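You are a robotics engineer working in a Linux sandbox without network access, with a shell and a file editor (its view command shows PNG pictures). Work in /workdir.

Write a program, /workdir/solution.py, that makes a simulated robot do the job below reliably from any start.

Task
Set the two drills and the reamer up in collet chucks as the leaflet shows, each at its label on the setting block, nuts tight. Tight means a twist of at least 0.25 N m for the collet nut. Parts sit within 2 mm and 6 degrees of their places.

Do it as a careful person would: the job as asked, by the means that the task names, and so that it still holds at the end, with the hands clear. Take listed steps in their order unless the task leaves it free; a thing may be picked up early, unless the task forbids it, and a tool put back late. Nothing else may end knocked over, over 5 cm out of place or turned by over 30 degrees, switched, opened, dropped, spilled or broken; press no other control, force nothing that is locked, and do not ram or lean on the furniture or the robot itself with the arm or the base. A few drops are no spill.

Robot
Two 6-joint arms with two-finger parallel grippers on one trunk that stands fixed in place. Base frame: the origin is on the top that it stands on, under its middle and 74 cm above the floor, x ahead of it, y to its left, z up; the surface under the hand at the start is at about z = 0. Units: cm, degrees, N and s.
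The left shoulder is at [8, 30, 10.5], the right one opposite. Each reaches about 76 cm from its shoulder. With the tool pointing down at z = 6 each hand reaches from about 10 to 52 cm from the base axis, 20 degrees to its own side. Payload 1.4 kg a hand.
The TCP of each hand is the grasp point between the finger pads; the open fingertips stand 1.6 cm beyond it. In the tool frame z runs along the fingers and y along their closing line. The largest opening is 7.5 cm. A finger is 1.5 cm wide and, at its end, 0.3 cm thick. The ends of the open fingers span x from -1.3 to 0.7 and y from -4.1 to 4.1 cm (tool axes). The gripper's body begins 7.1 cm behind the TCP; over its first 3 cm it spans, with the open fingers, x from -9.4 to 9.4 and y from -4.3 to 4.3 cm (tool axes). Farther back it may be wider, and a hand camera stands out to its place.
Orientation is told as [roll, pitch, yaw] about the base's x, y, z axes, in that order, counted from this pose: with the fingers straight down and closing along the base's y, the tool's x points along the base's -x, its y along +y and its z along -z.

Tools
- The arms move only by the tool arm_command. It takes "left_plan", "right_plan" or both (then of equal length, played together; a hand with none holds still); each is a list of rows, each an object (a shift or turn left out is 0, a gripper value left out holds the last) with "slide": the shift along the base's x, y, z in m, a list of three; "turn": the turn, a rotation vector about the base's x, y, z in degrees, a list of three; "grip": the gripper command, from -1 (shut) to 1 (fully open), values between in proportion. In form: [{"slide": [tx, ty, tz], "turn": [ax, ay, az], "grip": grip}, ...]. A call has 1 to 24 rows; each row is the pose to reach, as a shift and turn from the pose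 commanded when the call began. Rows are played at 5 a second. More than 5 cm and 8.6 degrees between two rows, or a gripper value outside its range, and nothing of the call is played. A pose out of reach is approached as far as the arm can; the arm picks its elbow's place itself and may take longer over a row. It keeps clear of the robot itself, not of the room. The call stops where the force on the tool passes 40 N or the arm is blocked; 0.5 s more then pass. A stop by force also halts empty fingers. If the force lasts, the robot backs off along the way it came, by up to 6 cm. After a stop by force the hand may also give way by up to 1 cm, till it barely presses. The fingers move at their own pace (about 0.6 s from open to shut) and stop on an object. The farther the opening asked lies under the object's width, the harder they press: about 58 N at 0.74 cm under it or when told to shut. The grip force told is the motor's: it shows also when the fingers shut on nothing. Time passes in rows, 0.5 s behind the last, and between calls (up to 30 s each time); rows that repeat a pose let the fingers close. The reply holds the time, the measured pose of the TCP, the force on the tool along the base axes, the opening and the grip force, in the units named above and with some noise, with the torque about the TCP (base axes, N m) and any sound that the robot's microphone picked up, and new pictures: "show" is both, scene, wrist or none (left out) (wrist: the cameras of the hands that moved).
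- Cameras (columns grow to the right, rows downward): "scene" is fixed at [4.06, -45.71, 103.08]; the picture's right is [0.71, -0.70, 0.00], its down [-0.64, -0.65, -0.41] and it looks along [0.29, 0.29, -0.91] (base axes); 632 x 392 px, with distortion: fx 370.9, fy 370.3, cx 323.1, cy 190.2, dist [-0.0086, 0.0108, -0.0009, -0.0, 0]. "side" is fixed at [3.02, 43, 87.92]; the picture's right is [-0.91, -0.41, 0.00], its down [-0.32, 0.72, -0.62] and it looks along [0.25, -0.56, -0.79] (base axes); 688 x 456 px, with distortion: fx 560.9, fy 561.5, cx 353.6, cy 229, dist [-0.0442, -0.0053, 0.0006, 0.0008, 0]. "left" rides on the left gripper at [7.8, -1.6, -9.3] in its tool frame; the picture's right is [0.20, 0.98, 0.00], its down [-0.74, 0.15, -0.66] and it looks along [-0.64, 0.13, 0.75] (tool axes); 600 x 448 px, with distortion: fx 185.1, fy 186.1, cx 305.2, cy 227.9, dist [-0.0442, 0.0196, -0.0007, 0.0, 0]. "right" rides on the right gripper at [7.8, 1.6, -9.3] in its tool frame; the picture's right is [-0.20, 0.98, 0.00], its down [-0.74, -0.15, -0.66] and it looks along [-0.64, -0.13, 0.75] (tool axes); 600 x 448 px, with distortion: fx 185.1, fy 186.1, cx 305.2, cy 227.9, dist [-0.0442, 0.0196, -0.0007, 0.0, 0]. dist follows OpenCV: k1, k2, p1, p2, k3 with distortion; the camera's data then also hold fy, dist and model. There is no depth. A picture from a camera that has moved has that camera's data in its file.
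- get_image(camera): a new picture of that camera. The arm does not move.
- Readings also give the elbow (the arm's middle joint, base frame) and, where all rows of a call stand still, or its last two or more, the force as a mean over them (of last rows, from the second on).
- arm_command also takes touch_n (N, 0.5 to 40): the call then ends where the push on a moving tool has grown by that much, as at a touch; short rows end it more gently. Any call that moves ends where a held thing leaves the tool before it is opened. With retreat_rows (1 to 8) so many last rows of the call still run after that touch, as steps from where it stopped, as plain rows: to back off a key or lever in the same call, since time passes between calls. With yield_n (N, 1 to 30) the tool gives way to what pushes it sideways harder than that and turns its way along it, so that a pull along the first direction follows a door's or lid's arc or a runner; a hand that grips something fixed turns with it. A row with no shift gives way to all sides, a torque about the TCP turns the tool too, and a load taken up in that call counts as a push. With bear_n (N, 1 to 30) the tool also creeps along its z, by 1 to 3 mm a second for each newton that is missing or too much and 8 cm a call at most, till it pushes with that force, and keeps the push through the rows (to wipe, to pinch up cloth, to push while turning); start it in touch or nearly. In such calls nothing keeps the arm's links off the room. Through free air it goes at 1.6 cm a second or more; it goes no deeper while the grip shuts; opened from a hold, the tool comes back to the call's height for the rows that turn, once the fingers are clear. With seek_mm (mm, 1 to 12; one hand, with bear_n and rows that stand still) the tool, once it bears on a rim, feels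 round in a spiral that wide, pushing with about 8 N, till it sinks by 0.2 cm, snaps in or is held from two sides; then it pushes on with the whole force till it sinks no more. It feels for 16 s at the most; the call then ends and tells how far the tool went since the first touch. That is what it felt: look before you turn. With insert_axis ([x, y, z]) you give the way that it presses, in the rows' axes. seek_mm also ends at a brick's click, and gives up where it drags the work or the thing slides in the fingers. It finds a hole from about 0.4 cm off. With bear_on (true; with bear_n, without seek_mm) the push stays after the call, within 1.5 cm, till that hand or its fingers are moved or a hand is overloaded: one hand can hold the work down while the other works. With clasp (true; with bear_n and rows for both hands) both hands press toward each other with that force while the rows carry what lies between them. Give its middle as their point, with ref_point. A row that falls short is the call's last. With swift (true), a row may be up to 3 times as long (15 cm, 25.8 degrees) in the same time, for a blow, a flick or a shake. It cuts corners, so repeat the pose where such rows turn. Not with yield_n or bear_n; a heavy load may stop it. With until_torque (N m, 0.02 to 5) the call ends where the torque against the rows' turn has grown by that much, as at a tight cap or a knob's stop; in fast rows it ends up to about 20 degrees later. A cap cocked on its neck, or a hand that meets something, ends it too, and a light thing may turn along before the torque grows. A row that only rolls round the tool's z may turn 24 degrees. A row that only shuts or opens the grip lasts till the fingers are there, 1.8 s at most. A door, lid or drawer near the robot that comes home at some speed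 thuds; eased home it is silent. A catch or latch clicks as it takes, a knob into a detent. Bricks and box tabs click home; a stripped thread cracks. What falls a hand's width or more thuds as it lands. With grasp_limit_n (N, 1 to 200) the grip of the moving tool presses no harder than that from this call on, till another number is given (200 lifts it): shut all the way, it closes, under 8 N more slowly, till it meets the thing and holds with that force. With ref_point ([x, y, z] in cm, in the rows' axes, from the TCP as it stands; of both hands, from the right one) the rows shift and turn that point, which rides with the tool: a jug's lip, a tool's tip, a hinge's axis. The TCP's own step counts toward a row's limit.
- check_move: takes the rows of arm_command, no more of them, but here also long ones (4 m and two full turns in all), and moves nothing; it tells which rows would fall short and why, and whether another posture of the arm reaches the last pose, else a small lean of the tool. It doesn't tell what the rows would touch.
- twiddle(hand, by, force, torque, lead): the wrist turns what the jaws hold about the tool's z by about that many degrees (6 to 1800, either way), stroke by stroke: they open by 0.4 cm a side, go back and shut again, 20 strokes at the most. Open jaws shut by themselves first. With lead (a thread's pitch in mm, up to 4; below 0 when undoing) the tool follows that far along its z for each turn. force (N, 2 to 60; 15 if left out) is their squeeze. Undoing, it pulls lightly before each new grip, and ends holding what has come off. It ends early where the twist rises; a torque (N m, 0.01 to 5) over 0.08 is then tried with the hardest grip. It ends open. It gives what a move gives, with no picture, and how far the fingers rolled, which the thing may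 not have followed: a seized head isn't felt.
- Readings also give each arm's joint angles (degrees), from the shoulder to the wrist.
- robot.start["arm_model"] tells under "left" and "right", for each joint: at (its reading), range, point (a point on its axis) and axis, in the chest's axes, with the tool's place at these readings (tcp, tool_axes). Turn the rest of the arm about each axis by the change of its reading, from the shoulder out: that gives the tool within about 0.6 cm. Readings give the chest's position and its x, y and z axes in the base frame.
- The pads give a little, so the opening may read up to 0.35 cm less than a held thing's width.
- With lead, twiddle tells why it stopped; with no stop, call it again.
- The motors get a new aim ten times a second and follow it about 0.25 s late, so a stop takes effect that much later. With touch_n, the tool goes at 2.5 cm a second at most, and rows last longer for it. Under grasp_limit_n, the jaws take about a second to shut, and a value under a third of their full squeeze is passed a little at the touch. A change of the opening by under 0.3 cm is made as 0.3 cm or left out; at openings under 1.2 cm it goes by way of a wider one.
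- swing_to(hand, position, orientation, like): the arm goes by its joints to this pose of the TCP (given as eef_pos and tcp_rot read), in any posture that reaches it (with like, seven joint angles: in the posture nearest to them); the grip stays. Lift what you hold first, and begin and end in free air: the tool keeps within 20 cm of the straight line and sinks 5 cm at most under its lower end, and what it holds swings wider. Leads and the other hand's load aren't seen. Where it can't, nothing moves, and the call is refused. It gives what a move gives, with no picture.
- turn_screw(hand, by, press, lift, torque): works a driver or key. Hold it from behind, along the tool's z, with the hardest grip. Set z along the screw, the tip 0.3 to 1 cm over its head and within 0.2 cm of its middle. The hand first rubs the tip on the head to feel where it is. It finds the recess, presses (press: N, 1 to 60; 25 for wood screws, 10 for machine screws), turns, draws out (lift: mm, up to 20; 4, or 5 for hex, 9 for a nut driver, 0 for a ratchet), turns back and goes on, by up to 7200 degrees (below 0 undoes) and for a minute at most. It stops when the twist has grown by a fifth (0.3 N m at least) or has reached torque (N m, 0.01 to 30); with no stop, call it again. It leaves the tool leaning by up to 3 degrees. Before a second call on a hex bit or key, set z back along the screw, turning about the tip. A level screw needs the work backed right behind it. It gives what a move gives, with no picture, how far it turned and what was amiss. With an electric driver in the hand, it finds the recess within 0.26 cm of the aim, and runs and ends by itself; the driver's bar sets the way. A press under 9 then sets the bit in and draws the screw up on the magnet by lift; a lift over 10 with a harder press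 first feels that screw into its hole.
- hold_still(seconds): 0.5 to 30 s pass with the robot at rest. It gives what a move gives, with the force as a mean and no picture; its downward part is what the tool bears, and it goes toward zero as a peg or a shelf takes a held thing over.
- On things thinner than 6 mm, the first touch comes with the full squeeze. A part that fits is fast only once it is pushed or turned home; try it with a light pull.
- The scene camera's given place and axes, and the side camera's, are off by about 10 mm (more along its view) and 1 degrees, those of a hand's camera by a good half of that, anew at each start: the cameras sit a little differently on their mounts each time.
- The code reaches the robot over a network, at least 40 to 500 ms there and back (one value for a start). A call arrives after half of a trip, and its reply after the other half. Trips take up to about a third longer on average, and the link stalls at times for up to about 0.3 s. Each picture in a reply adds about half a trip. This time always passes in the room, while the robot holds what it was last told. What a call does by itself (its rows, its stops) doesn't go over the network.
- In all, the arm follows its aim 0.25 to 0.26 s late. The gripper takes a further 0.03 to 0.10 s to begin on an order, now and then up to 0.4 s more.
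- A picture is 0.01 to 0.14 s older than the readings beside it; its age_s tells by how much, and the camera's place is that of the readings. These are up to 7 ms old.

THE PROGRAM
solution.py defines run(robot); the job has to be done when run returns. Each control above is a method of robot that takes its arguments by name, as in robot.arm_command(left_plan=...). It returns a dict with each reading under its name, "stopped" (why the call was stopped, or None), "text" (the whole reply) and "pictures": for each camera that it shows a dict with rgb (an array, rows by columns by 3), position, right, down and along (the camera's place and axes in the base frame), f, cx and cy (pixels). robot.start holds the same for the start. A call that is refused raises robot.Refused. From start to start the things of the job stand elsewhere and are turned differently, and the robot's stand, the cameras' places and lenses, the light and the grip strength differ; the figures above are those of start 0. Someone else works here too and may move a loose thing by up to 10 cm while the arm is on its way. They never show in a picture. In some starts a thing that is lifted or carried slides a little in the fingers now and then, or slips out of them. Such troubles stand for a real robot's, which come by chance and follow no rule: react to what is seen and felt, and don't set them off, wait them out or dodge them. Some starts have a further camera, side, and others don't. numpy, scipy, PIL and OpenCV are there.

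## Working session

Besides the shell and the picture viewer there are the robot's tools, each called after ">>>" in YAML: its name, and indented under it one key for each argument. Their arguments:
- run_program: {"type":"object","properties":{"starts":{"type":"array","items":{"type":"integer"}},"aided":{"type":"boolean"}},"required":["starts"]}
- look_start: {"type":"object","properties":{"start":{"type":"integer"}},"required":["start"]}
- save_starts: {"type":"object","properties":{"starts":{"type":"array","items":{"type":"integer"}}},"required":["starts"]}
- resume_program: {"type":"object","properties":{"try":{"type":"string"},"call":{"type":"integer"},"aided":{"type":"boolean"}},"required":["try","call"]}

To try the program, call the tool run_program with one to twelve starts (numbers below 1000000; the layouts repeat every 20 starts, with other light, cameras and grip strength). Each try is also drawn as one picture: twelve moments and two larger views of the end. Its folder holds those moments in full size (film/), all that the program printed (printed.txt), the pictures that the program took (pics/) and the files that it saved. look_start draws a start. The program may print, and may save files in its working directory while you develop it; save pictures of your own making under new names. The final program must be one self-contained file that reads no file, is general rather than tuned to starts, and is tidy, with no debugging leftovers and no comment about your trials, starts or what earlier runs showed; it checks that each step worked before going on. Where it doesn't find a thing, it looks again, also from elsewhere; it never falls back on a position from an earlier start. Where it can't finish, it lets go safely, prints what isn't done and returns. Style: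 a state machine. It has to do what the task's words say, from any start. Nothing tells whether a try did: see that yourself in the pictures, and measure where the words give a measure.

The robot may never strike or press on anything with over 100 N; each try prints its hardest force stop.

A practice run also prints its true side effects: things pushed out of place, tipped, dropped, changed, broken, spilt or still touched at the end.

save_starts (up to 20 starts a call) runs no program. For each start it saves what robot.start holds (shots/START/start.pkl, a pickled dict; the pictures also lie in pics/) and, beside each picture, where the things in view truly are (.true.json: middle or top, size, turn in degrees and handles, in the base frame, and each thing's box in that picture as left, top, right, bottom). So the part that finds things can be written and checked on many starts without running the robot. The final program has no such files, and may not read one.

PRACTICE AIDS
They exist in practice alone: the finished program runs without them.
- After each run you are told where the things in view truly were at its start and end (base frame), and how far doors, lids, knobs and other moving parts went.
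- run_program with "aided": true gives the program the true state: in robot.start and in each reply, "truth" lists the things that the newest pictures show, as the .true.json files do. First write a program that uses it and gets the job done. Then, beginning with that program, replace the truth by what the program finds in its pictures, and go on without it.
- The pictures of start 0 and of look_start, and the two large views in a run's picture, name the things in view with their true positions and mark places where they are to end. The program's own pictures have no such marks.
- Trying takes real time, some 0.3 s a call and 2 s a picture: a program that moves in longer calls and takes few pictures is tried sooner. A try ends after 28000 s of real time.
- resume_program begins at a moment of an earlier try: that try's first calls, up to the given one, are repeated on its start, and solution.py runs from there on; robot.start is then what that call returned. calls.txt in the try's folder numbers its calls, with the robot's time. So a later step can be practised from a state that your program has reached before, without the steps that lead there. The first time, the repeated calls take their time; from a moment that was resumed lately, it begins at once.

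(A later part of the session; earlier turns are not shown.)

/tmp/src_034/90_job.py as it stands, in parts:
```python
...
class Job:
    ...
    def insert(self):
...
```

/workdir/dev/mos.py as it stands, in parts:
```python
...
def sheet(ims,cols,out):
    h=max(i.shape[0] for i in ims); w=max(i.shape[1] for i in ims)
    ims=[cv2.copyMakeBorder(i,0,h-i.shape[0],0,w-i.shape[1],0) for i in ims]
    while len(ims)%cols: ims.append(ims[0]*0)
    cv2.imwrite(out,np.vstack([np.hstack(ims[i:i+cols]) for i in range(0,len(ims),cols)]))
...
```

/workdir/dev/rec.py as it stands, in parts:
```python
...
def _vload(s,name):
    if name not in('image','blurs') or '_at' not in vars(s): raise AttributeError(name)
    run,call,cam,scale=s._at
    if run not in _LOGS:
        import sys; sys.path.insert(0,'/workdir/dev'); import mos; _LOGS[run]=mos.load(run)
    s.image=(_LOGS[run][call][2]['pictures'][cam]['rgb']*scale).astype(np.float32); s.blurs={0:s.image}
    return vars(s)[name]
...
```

View /workdir/v/o.png

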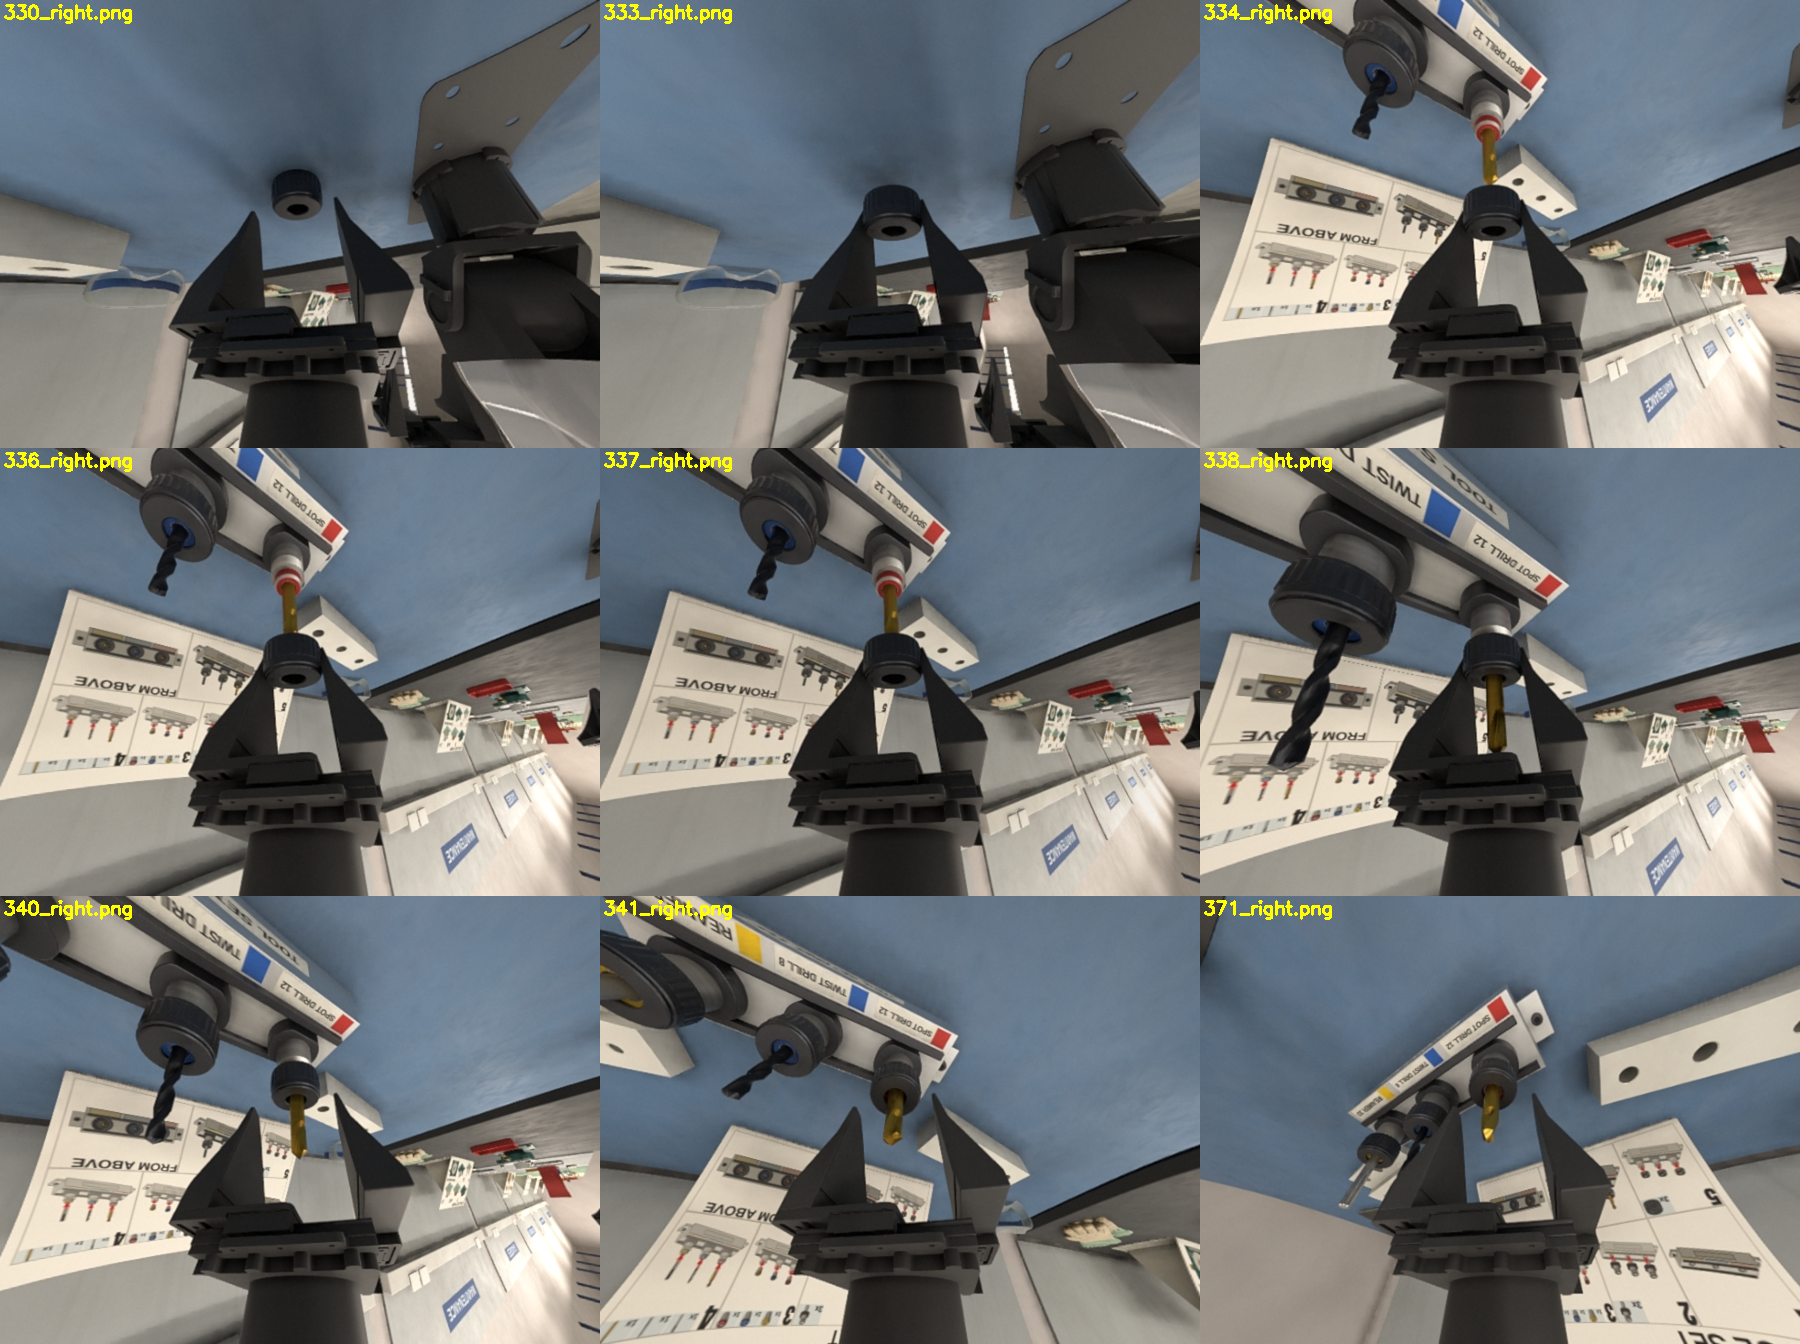

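```bash
cd /workdir; for r in 2012 2013; do echo == $r; cat runs/034_start$r/printed.txt; ls runs/034_start$r/pics/*.png | xargs -n1 basename | sed 's/.png//;s/_right/r/;s/_left/l/;s/_scene/S/;s/_side/D/' | tr '\n' ' '; echo; done; ls runs/034_start2012; head -c 600 runs/034_start2012/pics/1[0-9][0-9]_right.json | head -30
```

```text
== 2012
carry: the chuck has slipped out of the fingers
grasp: the twist drill is not between the fingers
carry: the nut has slipped out of the fingers
000l 000r 000S 000D 001r 002r 004r 007l 008l 009l 013S 014r 016r 018r 022r 023r 026r 031S 032r 038l 044r 045r 050r 051r 053r 054r 055r 056r 060r 061l 062r 063l 064r 065l 066r 068l 069r 070l 071r 072l 073r 074l 075r 077l 079r 081l 082l 084l 085l 089l 090l 091l 092l 094l 095l 097l 098l 100l 101l 104l 105l 107l 108l 109l 110l 111l 114l 117r 118r 122r 123r 124r 125r 127r 129r 130r 131r 135r 136r 137r 138r 139r 142r 143r 144r 147r 148r 150r 151r 152r 153r 155r 156r 157r 161r 162r 166r 167l 168r 169l 170r 171l 172r 173l 174r 175l 177r 180l 183r 184r 190r 194S 195r 196r 197r 199r 203r 204r 207r 208l 209r 211l 212r 213l 214r 215l 216r 217l 219r 221l 225r 226r 229r 230r 232r 233l 234r 236l 237r 238l 239r 240l 241r 242l 244r 246l 250r 251r 254r 256r 257r 258r 259r 260r 263r 264r 300r 301r 302r 305r 306r 307r 308r 309r 311r 312r 352r 353r 354r 358r 359r 361r 366S 367l 370r 371r 372r 375r 376r 377r 378r 379r 380r 382r 384r 416r 
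== 2013
approach: the medium collet is not where it was
insert: the reamer cannot be made out between the fingers
release: the reamer is not where it was
000l 000r 000S 000D 001r 002r 004r 007l 008l 009l 013S 014l 020r 021r 023r 025r 029r 030r 032r 033r 034r 037r 038r 040r 041r 045r 046r 048r 049r 050r 053r 057l 058l 062l 063l 067l 068l 070l 073l 074l 076l 077l 078l 079l 081l 083l 087r 089r 094S 095r 096r 097r 099r 102r 103r 104r 106r 107r 109r 110r 111r 115r 116r 117r 118r 119r 122r 123r 124r 127r 128r 130r 131r 132r 134r 135r 136r 140r 141r 144r 145l 146r 148l 149r 150l 151r 152l 153r 154l 155r 156l 162r 165r 168r 173S 174l 177r 182l 183l 186l 189l 191l 192r 193l 194r 195l 196r 197l 198r 199l 200r 201l 202r 204l 208r 209r 210r 213r 214r 218r 219l 220r 221l 222r 223l 224r 225l 226r 227l 229r 231l 235r 236r 239r 240r 243r 244l 245r 246l 247r 248l 249r 251l 252r 253l 255r 257l 261r 262r 264r 267r 268r 269r 270r 271r 273r 274r 312r 314r 315r 318r 320r 321r 322r 323r 325r 326r 361r 362r 363r 366r 367r 368r 369r 370r 372r 373r 405r 
calls.txt
film
film.png
pics
printed.txt
solution.py
==> runs/034_start2012/pics/117_right.json <==
{"position": [17.03, -31.12, 15.58], "right": [0.9975, 0.0484, 0.0523], "down": [-0.0198, -0.5158, 0.8564], "along": [0.0684, -0.8553, -0.5135], "f": 185.1, "cx": 305.2, "cy": 227.9, "fy": 186.1, "dist": [-0.0442, 0.0196, -0.0007, 0.0, 0], "model": "radial", "age_s": 0.037}
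==> runs/034_start2012/pics/118_right.json <==
{"position": [17.7, -32.07, 13.01], "right": [0.9977, 0.0483, 0.0484], "down": [-0.0175, -0.5033, 0.8639], "along": [0.066, -0.8628, -0.5013], "f": 185.1, "cx": 305.2, "cy": 227.9, "fy": 186.1, "dist": [-0.0442, 0.0196, -0.0007, 0.0, 0], "model": "radial", "age_s": 0.018}
==> runs/034_start2012/pics/122_right.json <==
{"position": [17.81, -32.7, 12.95], "right": [0.9981, 0.0459, 0.0425], "down": [-0.0137, -0.503, 0.8642], "along": [0.061, -0.8631, -0.5013], "f": 185.1, "cx": 305.2, "cy": 227.9, "fy": 186.1, "dist": [-0.0442, 0.0196, -0.0007, 0.0, 0], "model": "radial", "age_s": 0.038}
==> runs/034_start2012/pics/123_right.json <==
{"position": [20.62, -27.0, 21.69], "right": [-0.0341, 0.9994, 0.0109], "down": [0.513, 0.0081, 0.8584], "along": [0.8577, 0.0348, -0.5129], "f": 185.1, "cx": 305.2, "cy": 227.9, "fy": 186.1, "dist": [-0.0442, 0.0196, -0.0007, 0.0, 0], "model": "radial", "age_s": 0.023}
==> runs/034_start2012/pics/124_right.json <==
{"position": [20.41, -26.9, 21.06], "right": [-0.0347, 0.9994, 0.0065], "down": [0.5121, 0.0122, 0.8588], "along": [0.8582, 0.0332, -0.5122], "f": 185.1, "cx": 305.2, "cy": 227.9, "fy": 186.1, "dist": [-0.0442, 0.0196, -0.0007, 0.0, 0], "model": "radial", "age_s": 0.024}
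==> runs/034_start2012/pics/125_right.json <==
{"position": [20.45, -26.98, 20.73], "right": [-0.033, 0.9995, 0.006], "down": [0.5104, 0.0117, 0.8598], "along": [0.8593, 0.0315, -0.5106], "f": 185.1, "cx": 305.2, "cy": 227.9, "fy": 186.1, "dist": [-0.0442, 0.0196, -0.0007, 0.0, 0], "model": "radial", "age_s": 0.033}
==> runs/034_start2012/pics/127_right.json <==
{"position": [20.43, -26.9, 18.38], "right": [-0.0233, 0.9997, 0.0058], "down": [0.5033, 0.0068, 0.8641], "along": [0.8638, 0.0231, -0.5034], "f": 185.1, "cx": 305.2, "cy": 227.9, "fy": 186.1, "dist": [-0.0442, 0.0196, -0.0007, 0.0, 0], "model": "radial", "age_s": 0.044}
==> runs/034_start2012/pics/129_right.json <==
{"position": [19.6, -26.97, 21.65], "right": [-0.0249, 0.9997, 0.0067], "down": [0.5038, 0.0067, 0.8638], "along": [0.8635, 0.0248, -0.5037], "f": 185.1, "cx": 305.2, "cy": 227.9, "fy": 186.1, "dist": [-0.0442, 0.0196, -0.0007, 0.0, 0], "model": "radial", "age_s": 0.045}
==> runs/034_start2012/pics/130_right.json <==
{"position": [22.88, -49.86, 16.16], "right": [0.8455, 0.5339, 0.0043], "down": [0.2739, -0.4407, 0.8549], "along": [0.4583, -0.7216, -0.5189], "f": 185.1, "cx": 305.2, "cy": 227.9, "fy": 186.1, "dist": [-0.0442, 0.0196, -0.0007, 0.0, 0], "model": "radial", "age_s": 0.026}
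==> runs/034_start2012/pics/131_right.json <==
{"position": [23.67, -50.35, 13.27], "right": [0.8406, 0.5415, 0.0085], "down": [0.2797, -0.4475, 0.8494], "along": [0.4638, -0.7117, -0.5277], "f": 185.1, "cx": 305.2, "cy": 227.9, "fy": 186.1, "dist": [-0.0442, 0.0196, -0.0007, 0.0, 0], "model": "radial", "age_s": 0.021}
==> runs/034_start2012/pics/135_right.json <==
{"position": [24.62, -50.58, 13.01], "right": [0.8387, 0.5446, 0.0063], "down": [0.2796, -0.4406, 0.8531], "along": [0.4673, -0.7136, -0.5218], "f": 185.1, "cx": 305.2, "cy": 227.9, "fy": 186.1, "dist": [-0.0442, 0.0196, -0.0007, 0.0, 0], "model": "radial", "age_s": 0.047}
==> runs/034_start2012/pics/136_right.json <==
{"position": [21.1, -20.97, 22.25], "right": [-0.2968, 0.9536, 0.05], "down": [0.5098, 0.114, 0.8526], "along": [0.8075, 0.2785, -0.5201], "f": 185.1, "cx": 305.2, "cy": 227.9, "fy": 186.1, "dist": [-0.0442, 0.0196, -0.0007, 0.0, 0], "model": "radial", "age_s": 0.039}
==> runs/034_start2012/pics/137_right.json <==
{"position": [21.65, -20.72, 21.59], "right": [-0.2916, 0.9561, 0.0297], "down": [0.5481, 0.1416, 0.8243], "along": [0.784, 0.2566, -0.5653], "f": 185.1, "cx": 305.2, "cy": 227.9, "fy": 186.1, "dist": [-0.0442, 0.0196, -0.0007, 0.0, 0], "model": "radial", "age_s": 0.02}
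==> runs/034_start2012/pics/138_right.json <==
{"position": [21.58, -20.67, 21.4], "right": [-0.2921, 0.9559, 0.0291], "down": [0.55, 0.143, 0.8228], "along": [0.7823, 0.2564, -0.5676], "f": 185.1, "cx": 305.2, "cy": 227.9, "fy": 186.1, "dist": [-0.0442, 0.0196, -0.0007, 0.0, 0], "model": "radial", "age_s": 0.029}
==> runs/034_start2012/pics/139_right.json <==
{"position": [21.39, -20.5, 18.91], "right": [-0.2786, 0.96, 0.0281], "down": [0.5447, 0.1339, 0.8279], "along": [0.791, 0.246, -0.5602], "f": 185.1, "cx": 305.2, "cy": 227.9, "fy": 186.1, "dist": [-0.0442, 0.0196, -0.0007, 0.0, 0], "model": "radial", "age_s": 0.031}
```

```bash
cd /workdir && cat > dev/pp.py <<'E'
# pp.py RUN cols scale name[:x0,y0,x1,y1] ... : pictures of a clean run by file number, e.g. 183r
import sys,cv2,numpy as np
sys.path.insert(0,'/workdir/dev')
from mos import sheet
run,cols,k=sys.argv[1],int(sys.argv[2]),float(sys.argv[3]); ims=[]
for a in sys.argv[4:]:
    f=a.split(':'); im=cv2.imread('/workdir/runs/%s/pics/%s_%s.png'%(run,f[0][:-1].zfill(3),dict(r='right',l='left',S='scene',D='side')[f[0][-1]]))
    if len(f)>1: x0,y0,x1,y1=map(int,f[1].split(',')); im=im[y0:y1,x0:x1]
    im=cv2.resize(im,None,fx=k,fy=k,interpolation=cv2.INTER_CUBIC); cv2.putText(im,f[0],(3,18),0,0.6,(0,255,255),2); ims.append(im)
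sheet(ims,cols,'/workdir/v/o.png')
E
B=150,80,450,330; python3 dev/pp.py 034_start2012 4 1.5 183r:$B 184r:$B 190r:$B 195r:$B 196r:$B 197r:$B 199r:$B 203r:$B 204r:$B 207r:$B 161r:$B 162r:$B
```

```text
(no output)
```

View /workdir/v/o.png

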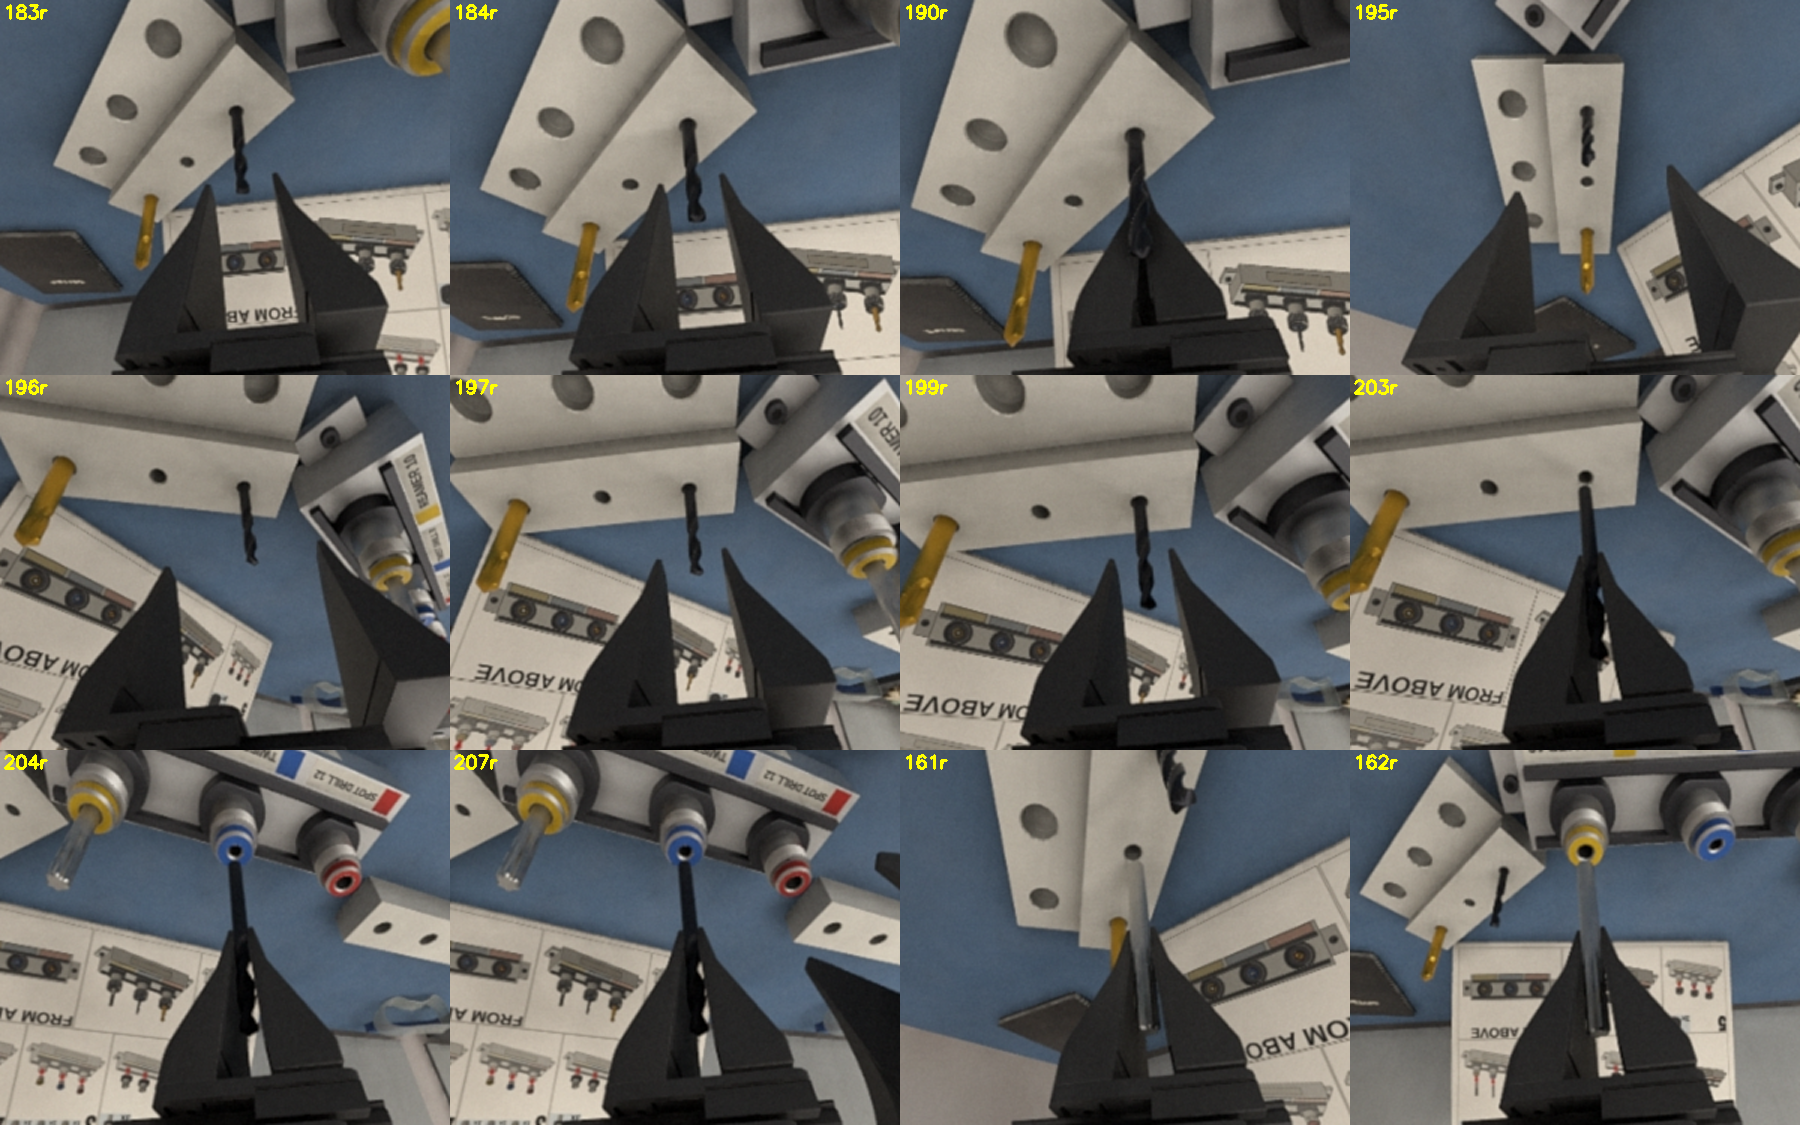

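```bash
cd /workdir && B=150,60,450,330; python3 dev/pp.py 034_start2013 6 1.05 140r:$B 141r:$B 144r:$B 145l:$B 146r:$B 148l:$B 149r:$B 150l:$B 151r:$B 152l:$B 153r:$B 154l:$B 155r:$B 156l:$B 162r:$B 165r:$B 168r:$B 174l:$B 177r:$B 182l:$B 183l:$B 186l:$B 189l:$B 191l:$B 192r:$B 193l:$B 194r:$B 197l:$B 198r:$B 202r:$B
```

```text
(no output)
```

View /workdir/v/o.png

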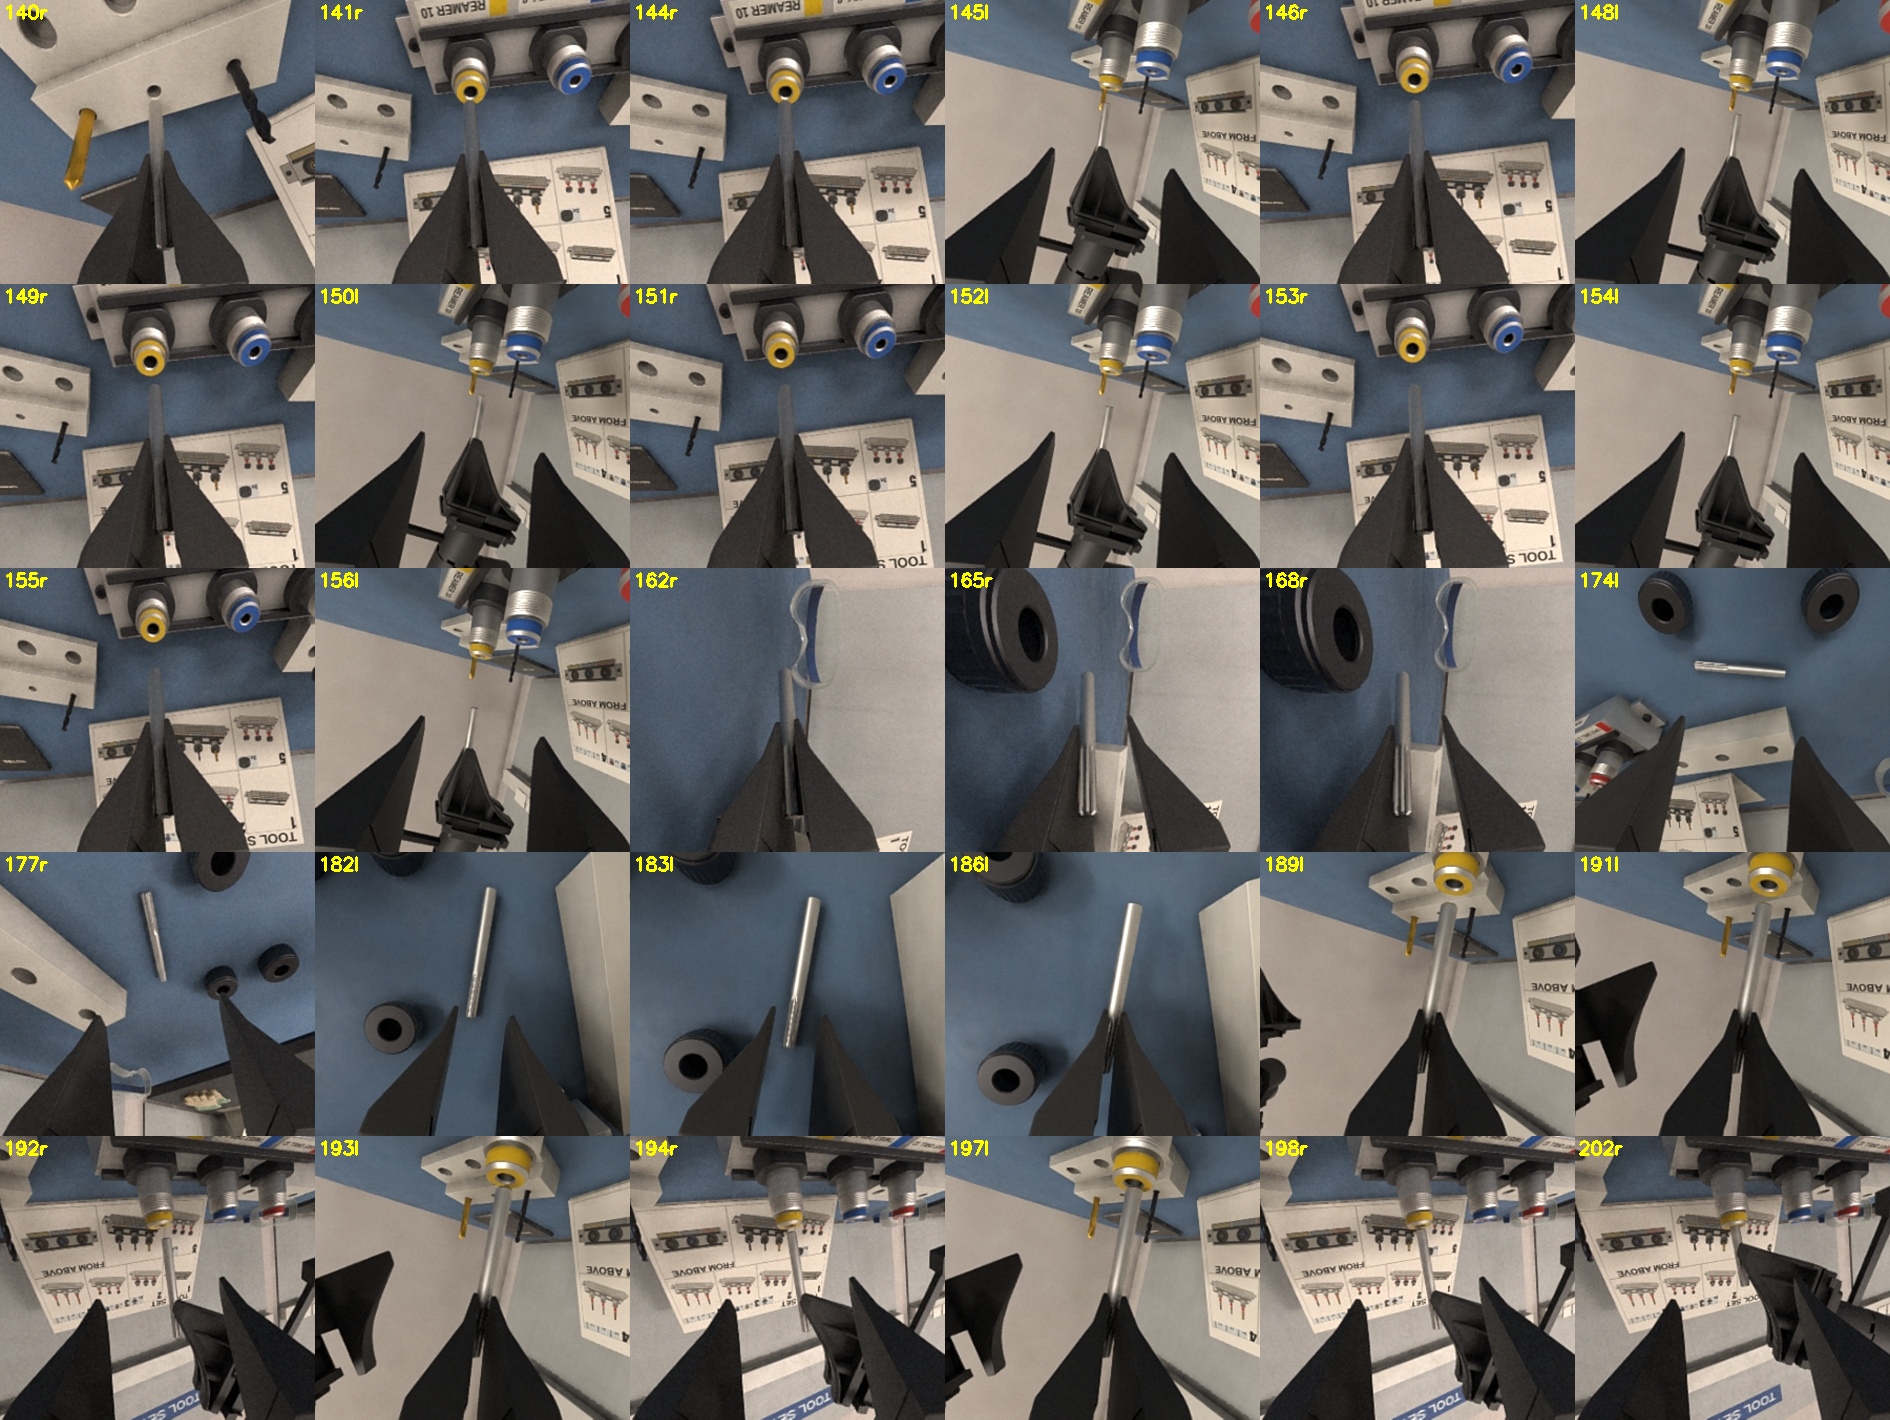

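```bash
cd /workdir && cat dev/job.py && cat src/50_cell.py && cat dev/sub.py dev/sum.sh
```

```text
RESUME=None; LIMIT=None
def _wrap(cls,name,after):
    f=getattr(cls,name)
    def g(self,*a,**k):
        out=f(self,*a,**k); after(self,out,*a,**k); return out
    setattr(cls,name,g)
def _fit(f): return 'sup %.2f len %d off %.1f'%(f.support,f.length,norm(f.offset)) if f else 'NOFIT'
_wrap(Cell,'track',lambda s,o,view,thing,*a,**k: note('  track',view.camera.name[0],desc(thing),_fit(o)))
def _load(s,o,*a,**k): note('  load',np.round(s.move.seat.misfit(s.move.part),2),o if o is not None else '','F',s.move.arm.force,'w',s.move.arm.width)
for _n in ('line_up','depth'): _wrap(Job,_n,_load)
_wrap(Job,'seek',lambda s,o,mm: note('!seek',mm,o))
_wrap(Job,'back_out',lambda s,o: note('!back',desc(s.move.part)))
_wrap(Job,'watch',lambda s,o: note('  watch',s.watcher and s.watcher.camera.pose.p-s.move.seat.place))
_wrap(Job,'tighten',lambda s,o: note('  turned',[(round(p.turned),p.tight) for p in s.chart.parts[9:]]))
_wrap(Scout,'compare',lambda s,o,v: note('  hints',s.hints))
_wrap(Scout,'accept',lambda s,o,part,*a: note('  accept',desc(part),part.right_way))
_wrap(Chart,'resemblance',lambda s,o,view,part: note('  resemblance',part.name,o))
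_wrap(Scout,'examine',lambda s,o,place,views: note('  examine',place,len(views),o[0],*((o[1].name,o[2]@o[1].shape.centre,'tilt %.0f'%angle(o[2].axis,Z)) if o[1] else ())))
_wrap(Job,'peer_at',lambda s,o,point,d,views: note('  peer',point,'from',views and views[-1].eye))
_wrap(Planner,'destination',lambda s,o,m,g: o and o.seat is not m.seat and note('!other seat',o.seat.station,bool(o.seat.carrier)))
def _moved(s,o,*a,**k):
    if k.get('touch_n') or k.get('until_torque') and o['stopped'] or k.get('bear_n'): st(s,'  play')
_wrap(Arm,'play',_moved)
_wrap(Arm,'grip',lambda s,o,*a,**k: st(s,'  grip'))
_print=print
def print(*a,**k):
    if 'file' not in k: note('!!',*a)
    _print(*a,**k)
_Exc=Exception
def _guard(name):
    f=getattr(Job,name)
    def g(s):
        try: return f(s)
        except Setback: raise
        except _Exc:
            traceback.print_exc(file=_out); note('!!CRASH'); raise
    setattr(Job,name,g)
for _s in State: _guard(_s.name.lower())
def main(r):
    if r.start['time']>1:
        job=restore(r,*RESUME); job.robot=job.cell.robot=r; job.cell.take(r.start)
    else: job=Job(r)
    while job.state:
        checkpoint(job); s=job.state; t=time.process_time()
        note('==',s.name,'t=%.0f'%last()['time'],'cpu=%.0f'%t)
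        job.step()
        if s.name in('SURVEY','SEARCH') and job.state is not State.SEARCH:
            for th in job.cell.things[1:]: note('   ',desc(th))
        if s is State.CHOOSE and job.state is State.APPROACH:
            m=job.move; note('   plan',m.arm.name,desc(m.part),'->',m.seat.station,'pitch %.0f'%np.degrees(np.arctan2(-m.grasp.R[2,0],-m.grasp.R[2,2])),'tilt %.0f'%angle(m.taking().axis,-Z))
        save_log()
        if LIMIT and LIMIT(job): break
    import resource; note('END t=%.0f cpu=%.0f rss=%d'%(last()['time'],time.process_time(),resource.getrusage(0).ru_maxrss/1000))
DROP=0; SEED=0; _J=[None]; _rng=[None]; _dropped=[]
_play=Arm.play
def _dropping(s,postures,opening=None,*a,**k):
    job=_J[0]
    if DROP and s.held and job.state is State.CARRY and len(postures)>4 and _dropped.count(s.held)<1 and _rng[0].random()<DROP:
        n=int(_rng[0].integers(1,len(postures))); held,s.held=s.held,None; _dropped.append(held)
        _play(s,postures[:n]); note('!drop',held.name,held.centre,n,len(postures))
        _play(s,postures[n:]+postures[-1:]*2,s.width+1.5,1.0); s.held=held
        return _play(s,postures[-1:]*3,0,*a,**k)
    return _play(s,postures,opening,*a,**k)
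Arm.play=_dropping
_step=Job.step
def _stepping(s):
    if _J[0] is None: _rng[0]=np.random.default_rng(SEED+int(abs(last()['right_contact_force'][0]*1000+last()['left_eef_pos'][0]*100)))
    _J[0]=s; _step(s)
Job.step=_stepping
# ---------------------------------------------------------------- the robot in its cell

class Setback(Exception):
    """A step did not go as it should."""


def camera_pose(picture):
    axes = np.array([picture['right'], picture['down'], picture['along']], float).T
    left, _, right = np.linalg.svd(axes)
    return Pose(picture['position'], left @ right)


def link_balls(tool, places):
    """Centres of balls that cover an arm's links, from the shoulder to the gripper's body."""
    stops = [*places[1:], tool @ vec(-4.4, 0, -11)]
    return np.vstack([np.linspace(a, b, n, endpoint=False) for a, b, n in zip(stops, stops[1:], (7, 7, 3, 2, 2))])


def near_rays(eye, points, centres, radius):
    """Which lines of sight pass within a radius of any of the centres."""
    sights, centres = points - eye, np.atleast_2d(centres) - eye
    lengths = (sights ** 2).sum(1)[:, None]
    dots = sights @ centres.T
    share = np.clip(dots / lengths, 0, 1)
    return ((centres ** 2).sum(1) - 2 * share * dots + share ** 2 * lengths < radius ** 2).any(1)


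class Arm:
    """One arm: its readings, where its hand truly is, and its commands in true poses."""
    LINK_RADIUS = 4.6

    def __init__(self, cell, name):
        self.cell, self.name, self.side = cell, name, SIDES[name]
        self.linkage = Linkage(cell.kalman, self.side)
        self.hand = Thing(cell.kalman, 'hand', HandShape(self.side), Pose(), np.zeros(6), self.linkage)
        self.read(cell.robot.start)
        mount = self.reading.inverse @ camera_pose(cell.robot.start['pictures'][name])
        self.camera = Camera(cell.kalman, name, mount, spread_of((0.45, 0.45, 0.6), 0.45), self.linkage)
        self.aim, self.held = self.reading, None

    @property
    def pose(self):
        return self.linkage.pose

    @property
    def other(self):
        return self.cell.left if self is self.cell.right else self.cell.right

    @property
    def width(self):
        return self.hand.shape.width

    @property
    def balls(self):
        return link_balls(self.pose, self.linkage.places)

    def hides(self, eye, points, own=False):
        """Which points the arm hides from another camera, or its hand from its own."""
        hidden = np.zeros(len(points), bool) if own else near_rays(eye, points, [*self.balls, self.camera.pose.p], 5.6)
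        near = near_rays(eye, points, self.pose @ vec(-4, 0, -8), 15)
        if near.any():
            grow = 0.12 if own else 1
            hidden[near] |= self.hand.shape.hides(self.pose.local(eye), self.pose.local(points[near]), grow)
        return hidden

    def read(self, reply):
        roll, pitch, yaw = reply[self.name + '_tcp_rot']
        self.reading = Pose(reply[self.name + '_eef_pos'], about(Z, yaw) @ about(Y, pitch) @ about(X, roll) @ DOWN)
        self.hand.shape.width = reply[self.name + '_width']
        self.force = np.array(reply.get(self.name + '_mean force', reply[self.name + '_contact_force']), float)
        self.torque = np.array(reply[self.name + '_wrist_torque'], float)
        q = joints_for(self.side, self.reading)
        self.linkage.move_to(np.delete(reply[self.name + '_joint angles'], 2) if q is None else q)

    def play(self, postures, opening=None, gain=1.0, show='none', **options):
        """Run through joint postures, one a row, making up for this share of the arm's present lag."""
        aims = [chain(self.side, q)[0] for q in postures]
        while aims:
            base, rows = self.aim.toward(self.reading, gain), []
            count = int(max(np.divide(base.gap(aims[0]), (4.5, 8)))) + 1
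            aims = [base.toward(aims[0], (i + 1) / count) for i in range(count)] + aims[1:]
            while aims and len(rows) < 24:
                self.aim = aims.pop(0)
                rows.append({'slide': ((self.aim.p - base.p) / 100).tolist(),
                             'turn': (rotation_vector(self.aim.R @ base.R.T) / DEG).tolist()})
                if opening is not None:
                    rows[-1]['grip'] = float(np.clip(opening / 3.75 - 1, -1, 1))
            reply = self.cell.take(self.cell.robot.arm_command(
                **{self.name + '_plan': rows}, show='none' if aims else show, **options))
            if reply['stopped']:
                self.aim, aims = self.reading, []
        if self.held and not self.held.hold.fits(self.width):
            raise Setback(f'the {self.held.name} has slipped out of the fingers')
        return reply

    def postures(self, poses):
        postures = [self.linkage.joints_for(pose) for pose in poses]
        if min(map(slack, postures)) < min(slack(self.linkage.q), 0) - 1:
            raise Setback(f'the {self.name} arm cannot reach along its way')
        return postures

    def glide(self, goal, step=2.5, rests=2, **options):
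        """Go straight to a pose."""
        distance, degrees = self.pose.gap(goal)
        count = int(max(distance / step, degrees / 6)) + 1
        poses = [self.pose.toward(goal, (i + 1) / count) for i in range(count)]
        return self.play(self.postures(poses + [goal] * rests), **options)

    def grip(self, opening, **options):
        return self.play([self.linkage.q] * 3, opening, **options)


class Cell:
    """The robot, the things around it, and all that is known about where they are."""

    def __init__(self, robot):
        self.robot, self.kalman, self.things = robot, Filter(), []
        self.arms = [Arm(self, name) for name in SIDES]
        self.left, self.right = self.arms
        self.cameras = {arm.name: arm.camera for arm in self.arms}
        for name, picture in robot.start['pictures'].items():
            if name not in self.cameras:
                self.cameras[name] = Camera(self.kalman, name, camera_pose(picture), spread_of((0.9, 0.9, 1.3), 0.7))
        self.add('stand', ROBOT_STAND, Pose(), np.zeros(6))
        self.views = {}
        self.take(robot.start)
        shares = {name: view.bench_share for name, view in self.views.items() if name not in SIDES}
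        self.overseer = max(shares, key=lambda name: shares[name] * (1.5 if name == 'scene' else 1))

    def take(self, reply):
        for arm in self.arms:
            if arm.name + '_eef_pos' in reply:
                arm.read(reply)
        self.views = {name: View(self.cameras[name], picture, self.posture)
                      for name, picture in (reply.get('pictures') or {}).items()}
        return reply

    def picture(self, name):
        if name not in self.views:
            self.take(self.robot.get_image(camera=name))
        return self.views[name]

    def overview(self):
        """A picture from the fixed camera that has the freest view of the bench."""
        return self.picture(self.overseer)

    @property
    def posture(self):
        return [(arm.linkage.q, arm.linkage.errors[18:].copy(), arm.width) for arm in self.arms]

    def recall(self, views):
        """Go through earlier pictures, each with the arms as they stood for it."""
        now = self.posture
        for view in [*views, None]:
            for arm, (q, play, width) in zip(self.arms, view.posture if view else now):
                arm.linkage.move_to(q, play)
                arm.hand.shape.width = width
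            if view:
                yield view

    def add(self, name, shape, pose, deviations):
        self.things.append(Thing(self.kalman, name, shape, pose, deviations))
        return self.things[-1]

    def hidden(self, camera, points, but=()):
        """Which points of the base frame the camera cannot see for hands, arms and things."""
        eye = camera.pose.p
        behind_arms = [arm.hides(eye, points, camera is arm.camera) for arm in self.arms if arm.hand not in but]
        return np.any([*behind_arms, self.behind_things(eye, points, but)], 0)

    def behind_things(self, eye, points, but=()):
        hidden = np.zeros(len(points), bool)
        for thing in self.things:
            if thing not in but:
                pose = thing.pose
                near = near_rays(eye, points, pose @ thing.shape.centre, thing.shape.reach)
                for solid in thing.shape.solids if near.any() else ():
                    hidden[near] |= solid.hides(pose.local(eye), pose.local(points[near]), -0.03)
        return hidden

    def align(self, view, thing):
        """Lay a thing's outline over a picture. Gives the fit and the means to accept it."""
        camera = view.camera
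        jacobian = np.linalg.solve(thing.pose.twists(), thing.jacobian() - camera.jacobian())
        spread = self.kalman.spread(jacobian)

        # To its own hand's camera the foot of a held tool looks like the rim of the hole under it.
        footless = thing.shape in TOOLS and any(arm.held is thing and arm.camera is camera for arm in self.arms)

        def hidden(pose, points):
            covered = self.hidden(camera, camera.pose @ pose @ points, [thing]) | footless * (points[:, 2] < 0.6)
            for solid in thing.shape.solids:
                covered |= solid.hides(pose.local(np.zeros(3)), points, -0.07)
            return covered

        fit = Aligner(view, thing.shape, camera.pose.inverse @ thing.pose, spread, hidden).run()
        return fit, lambda: self.kalman.absorb(jacobian, spread, fit)

    def measure(self, view, thing, least=0.5):
        """Improve the belief by a thing's look in a picture; None if it is not seen there."""
        fit, accept = self.align(view, thing)
        if fit is None or fit.support < least or fit.length < 25:
            return None
        accept()
        return fit

    def track(self, view, thing, leeway, least, steps=(Pose(),)):
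        """Measure a thing that may have made one of the steps and moved by about the leeway."""
        def allow(step):
            self.kalman.loosen(thing.slot, leeway)
            thing.change(step)

        def rating(step):
            with self.kalman.supposing():
                allow(step)
                return merit(self.align(view, thing)[0]) - step.gap(Pose())[1] / 2000

        ratings = [rating(step) for step in steps]
        if max(ratings) > max(merit(self.align(view, thing)[0]) + 0.08, least):
            allow(steps[np.argmax(ratings)])
        return self.measure(view, thing, least)


def sub(p,*pairs):
    p='/workdir/src/'+p if not p.startswith('/') else p
    s=open(p).read()
    for a,b in pairs:
        assert a in s,(p,a)
        s=s.replace(a,b)
    open(p,'w').write(s)
def between(p,a,b,new):
    p='/workdir/src/'+p if not p.startswith('/') else p
    s=open(p).read(); i=s.index(a); j=s.index(b,i+1) if b else len(s)
    open(p,'w').write(s[:i]+new+s[j:])
#!/bin/bash
# sum.sh RUNNO : irregular events
for d in /workdir/runs/$1*; do echo == $(basename $d); grep '!!\|!seek\|!back\|!other\|!drop\|END\|Error'"${X:+\\|$X}" $d/notes.txt | sed -e 's/  */ /g' -e 's/true-est/T/' -e 's/\[ /[/g' -e 's/ \]/]/g' -e 's/has slipped out of the fingers/SLIP/'| cut -c1-${W:-110}; done
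```

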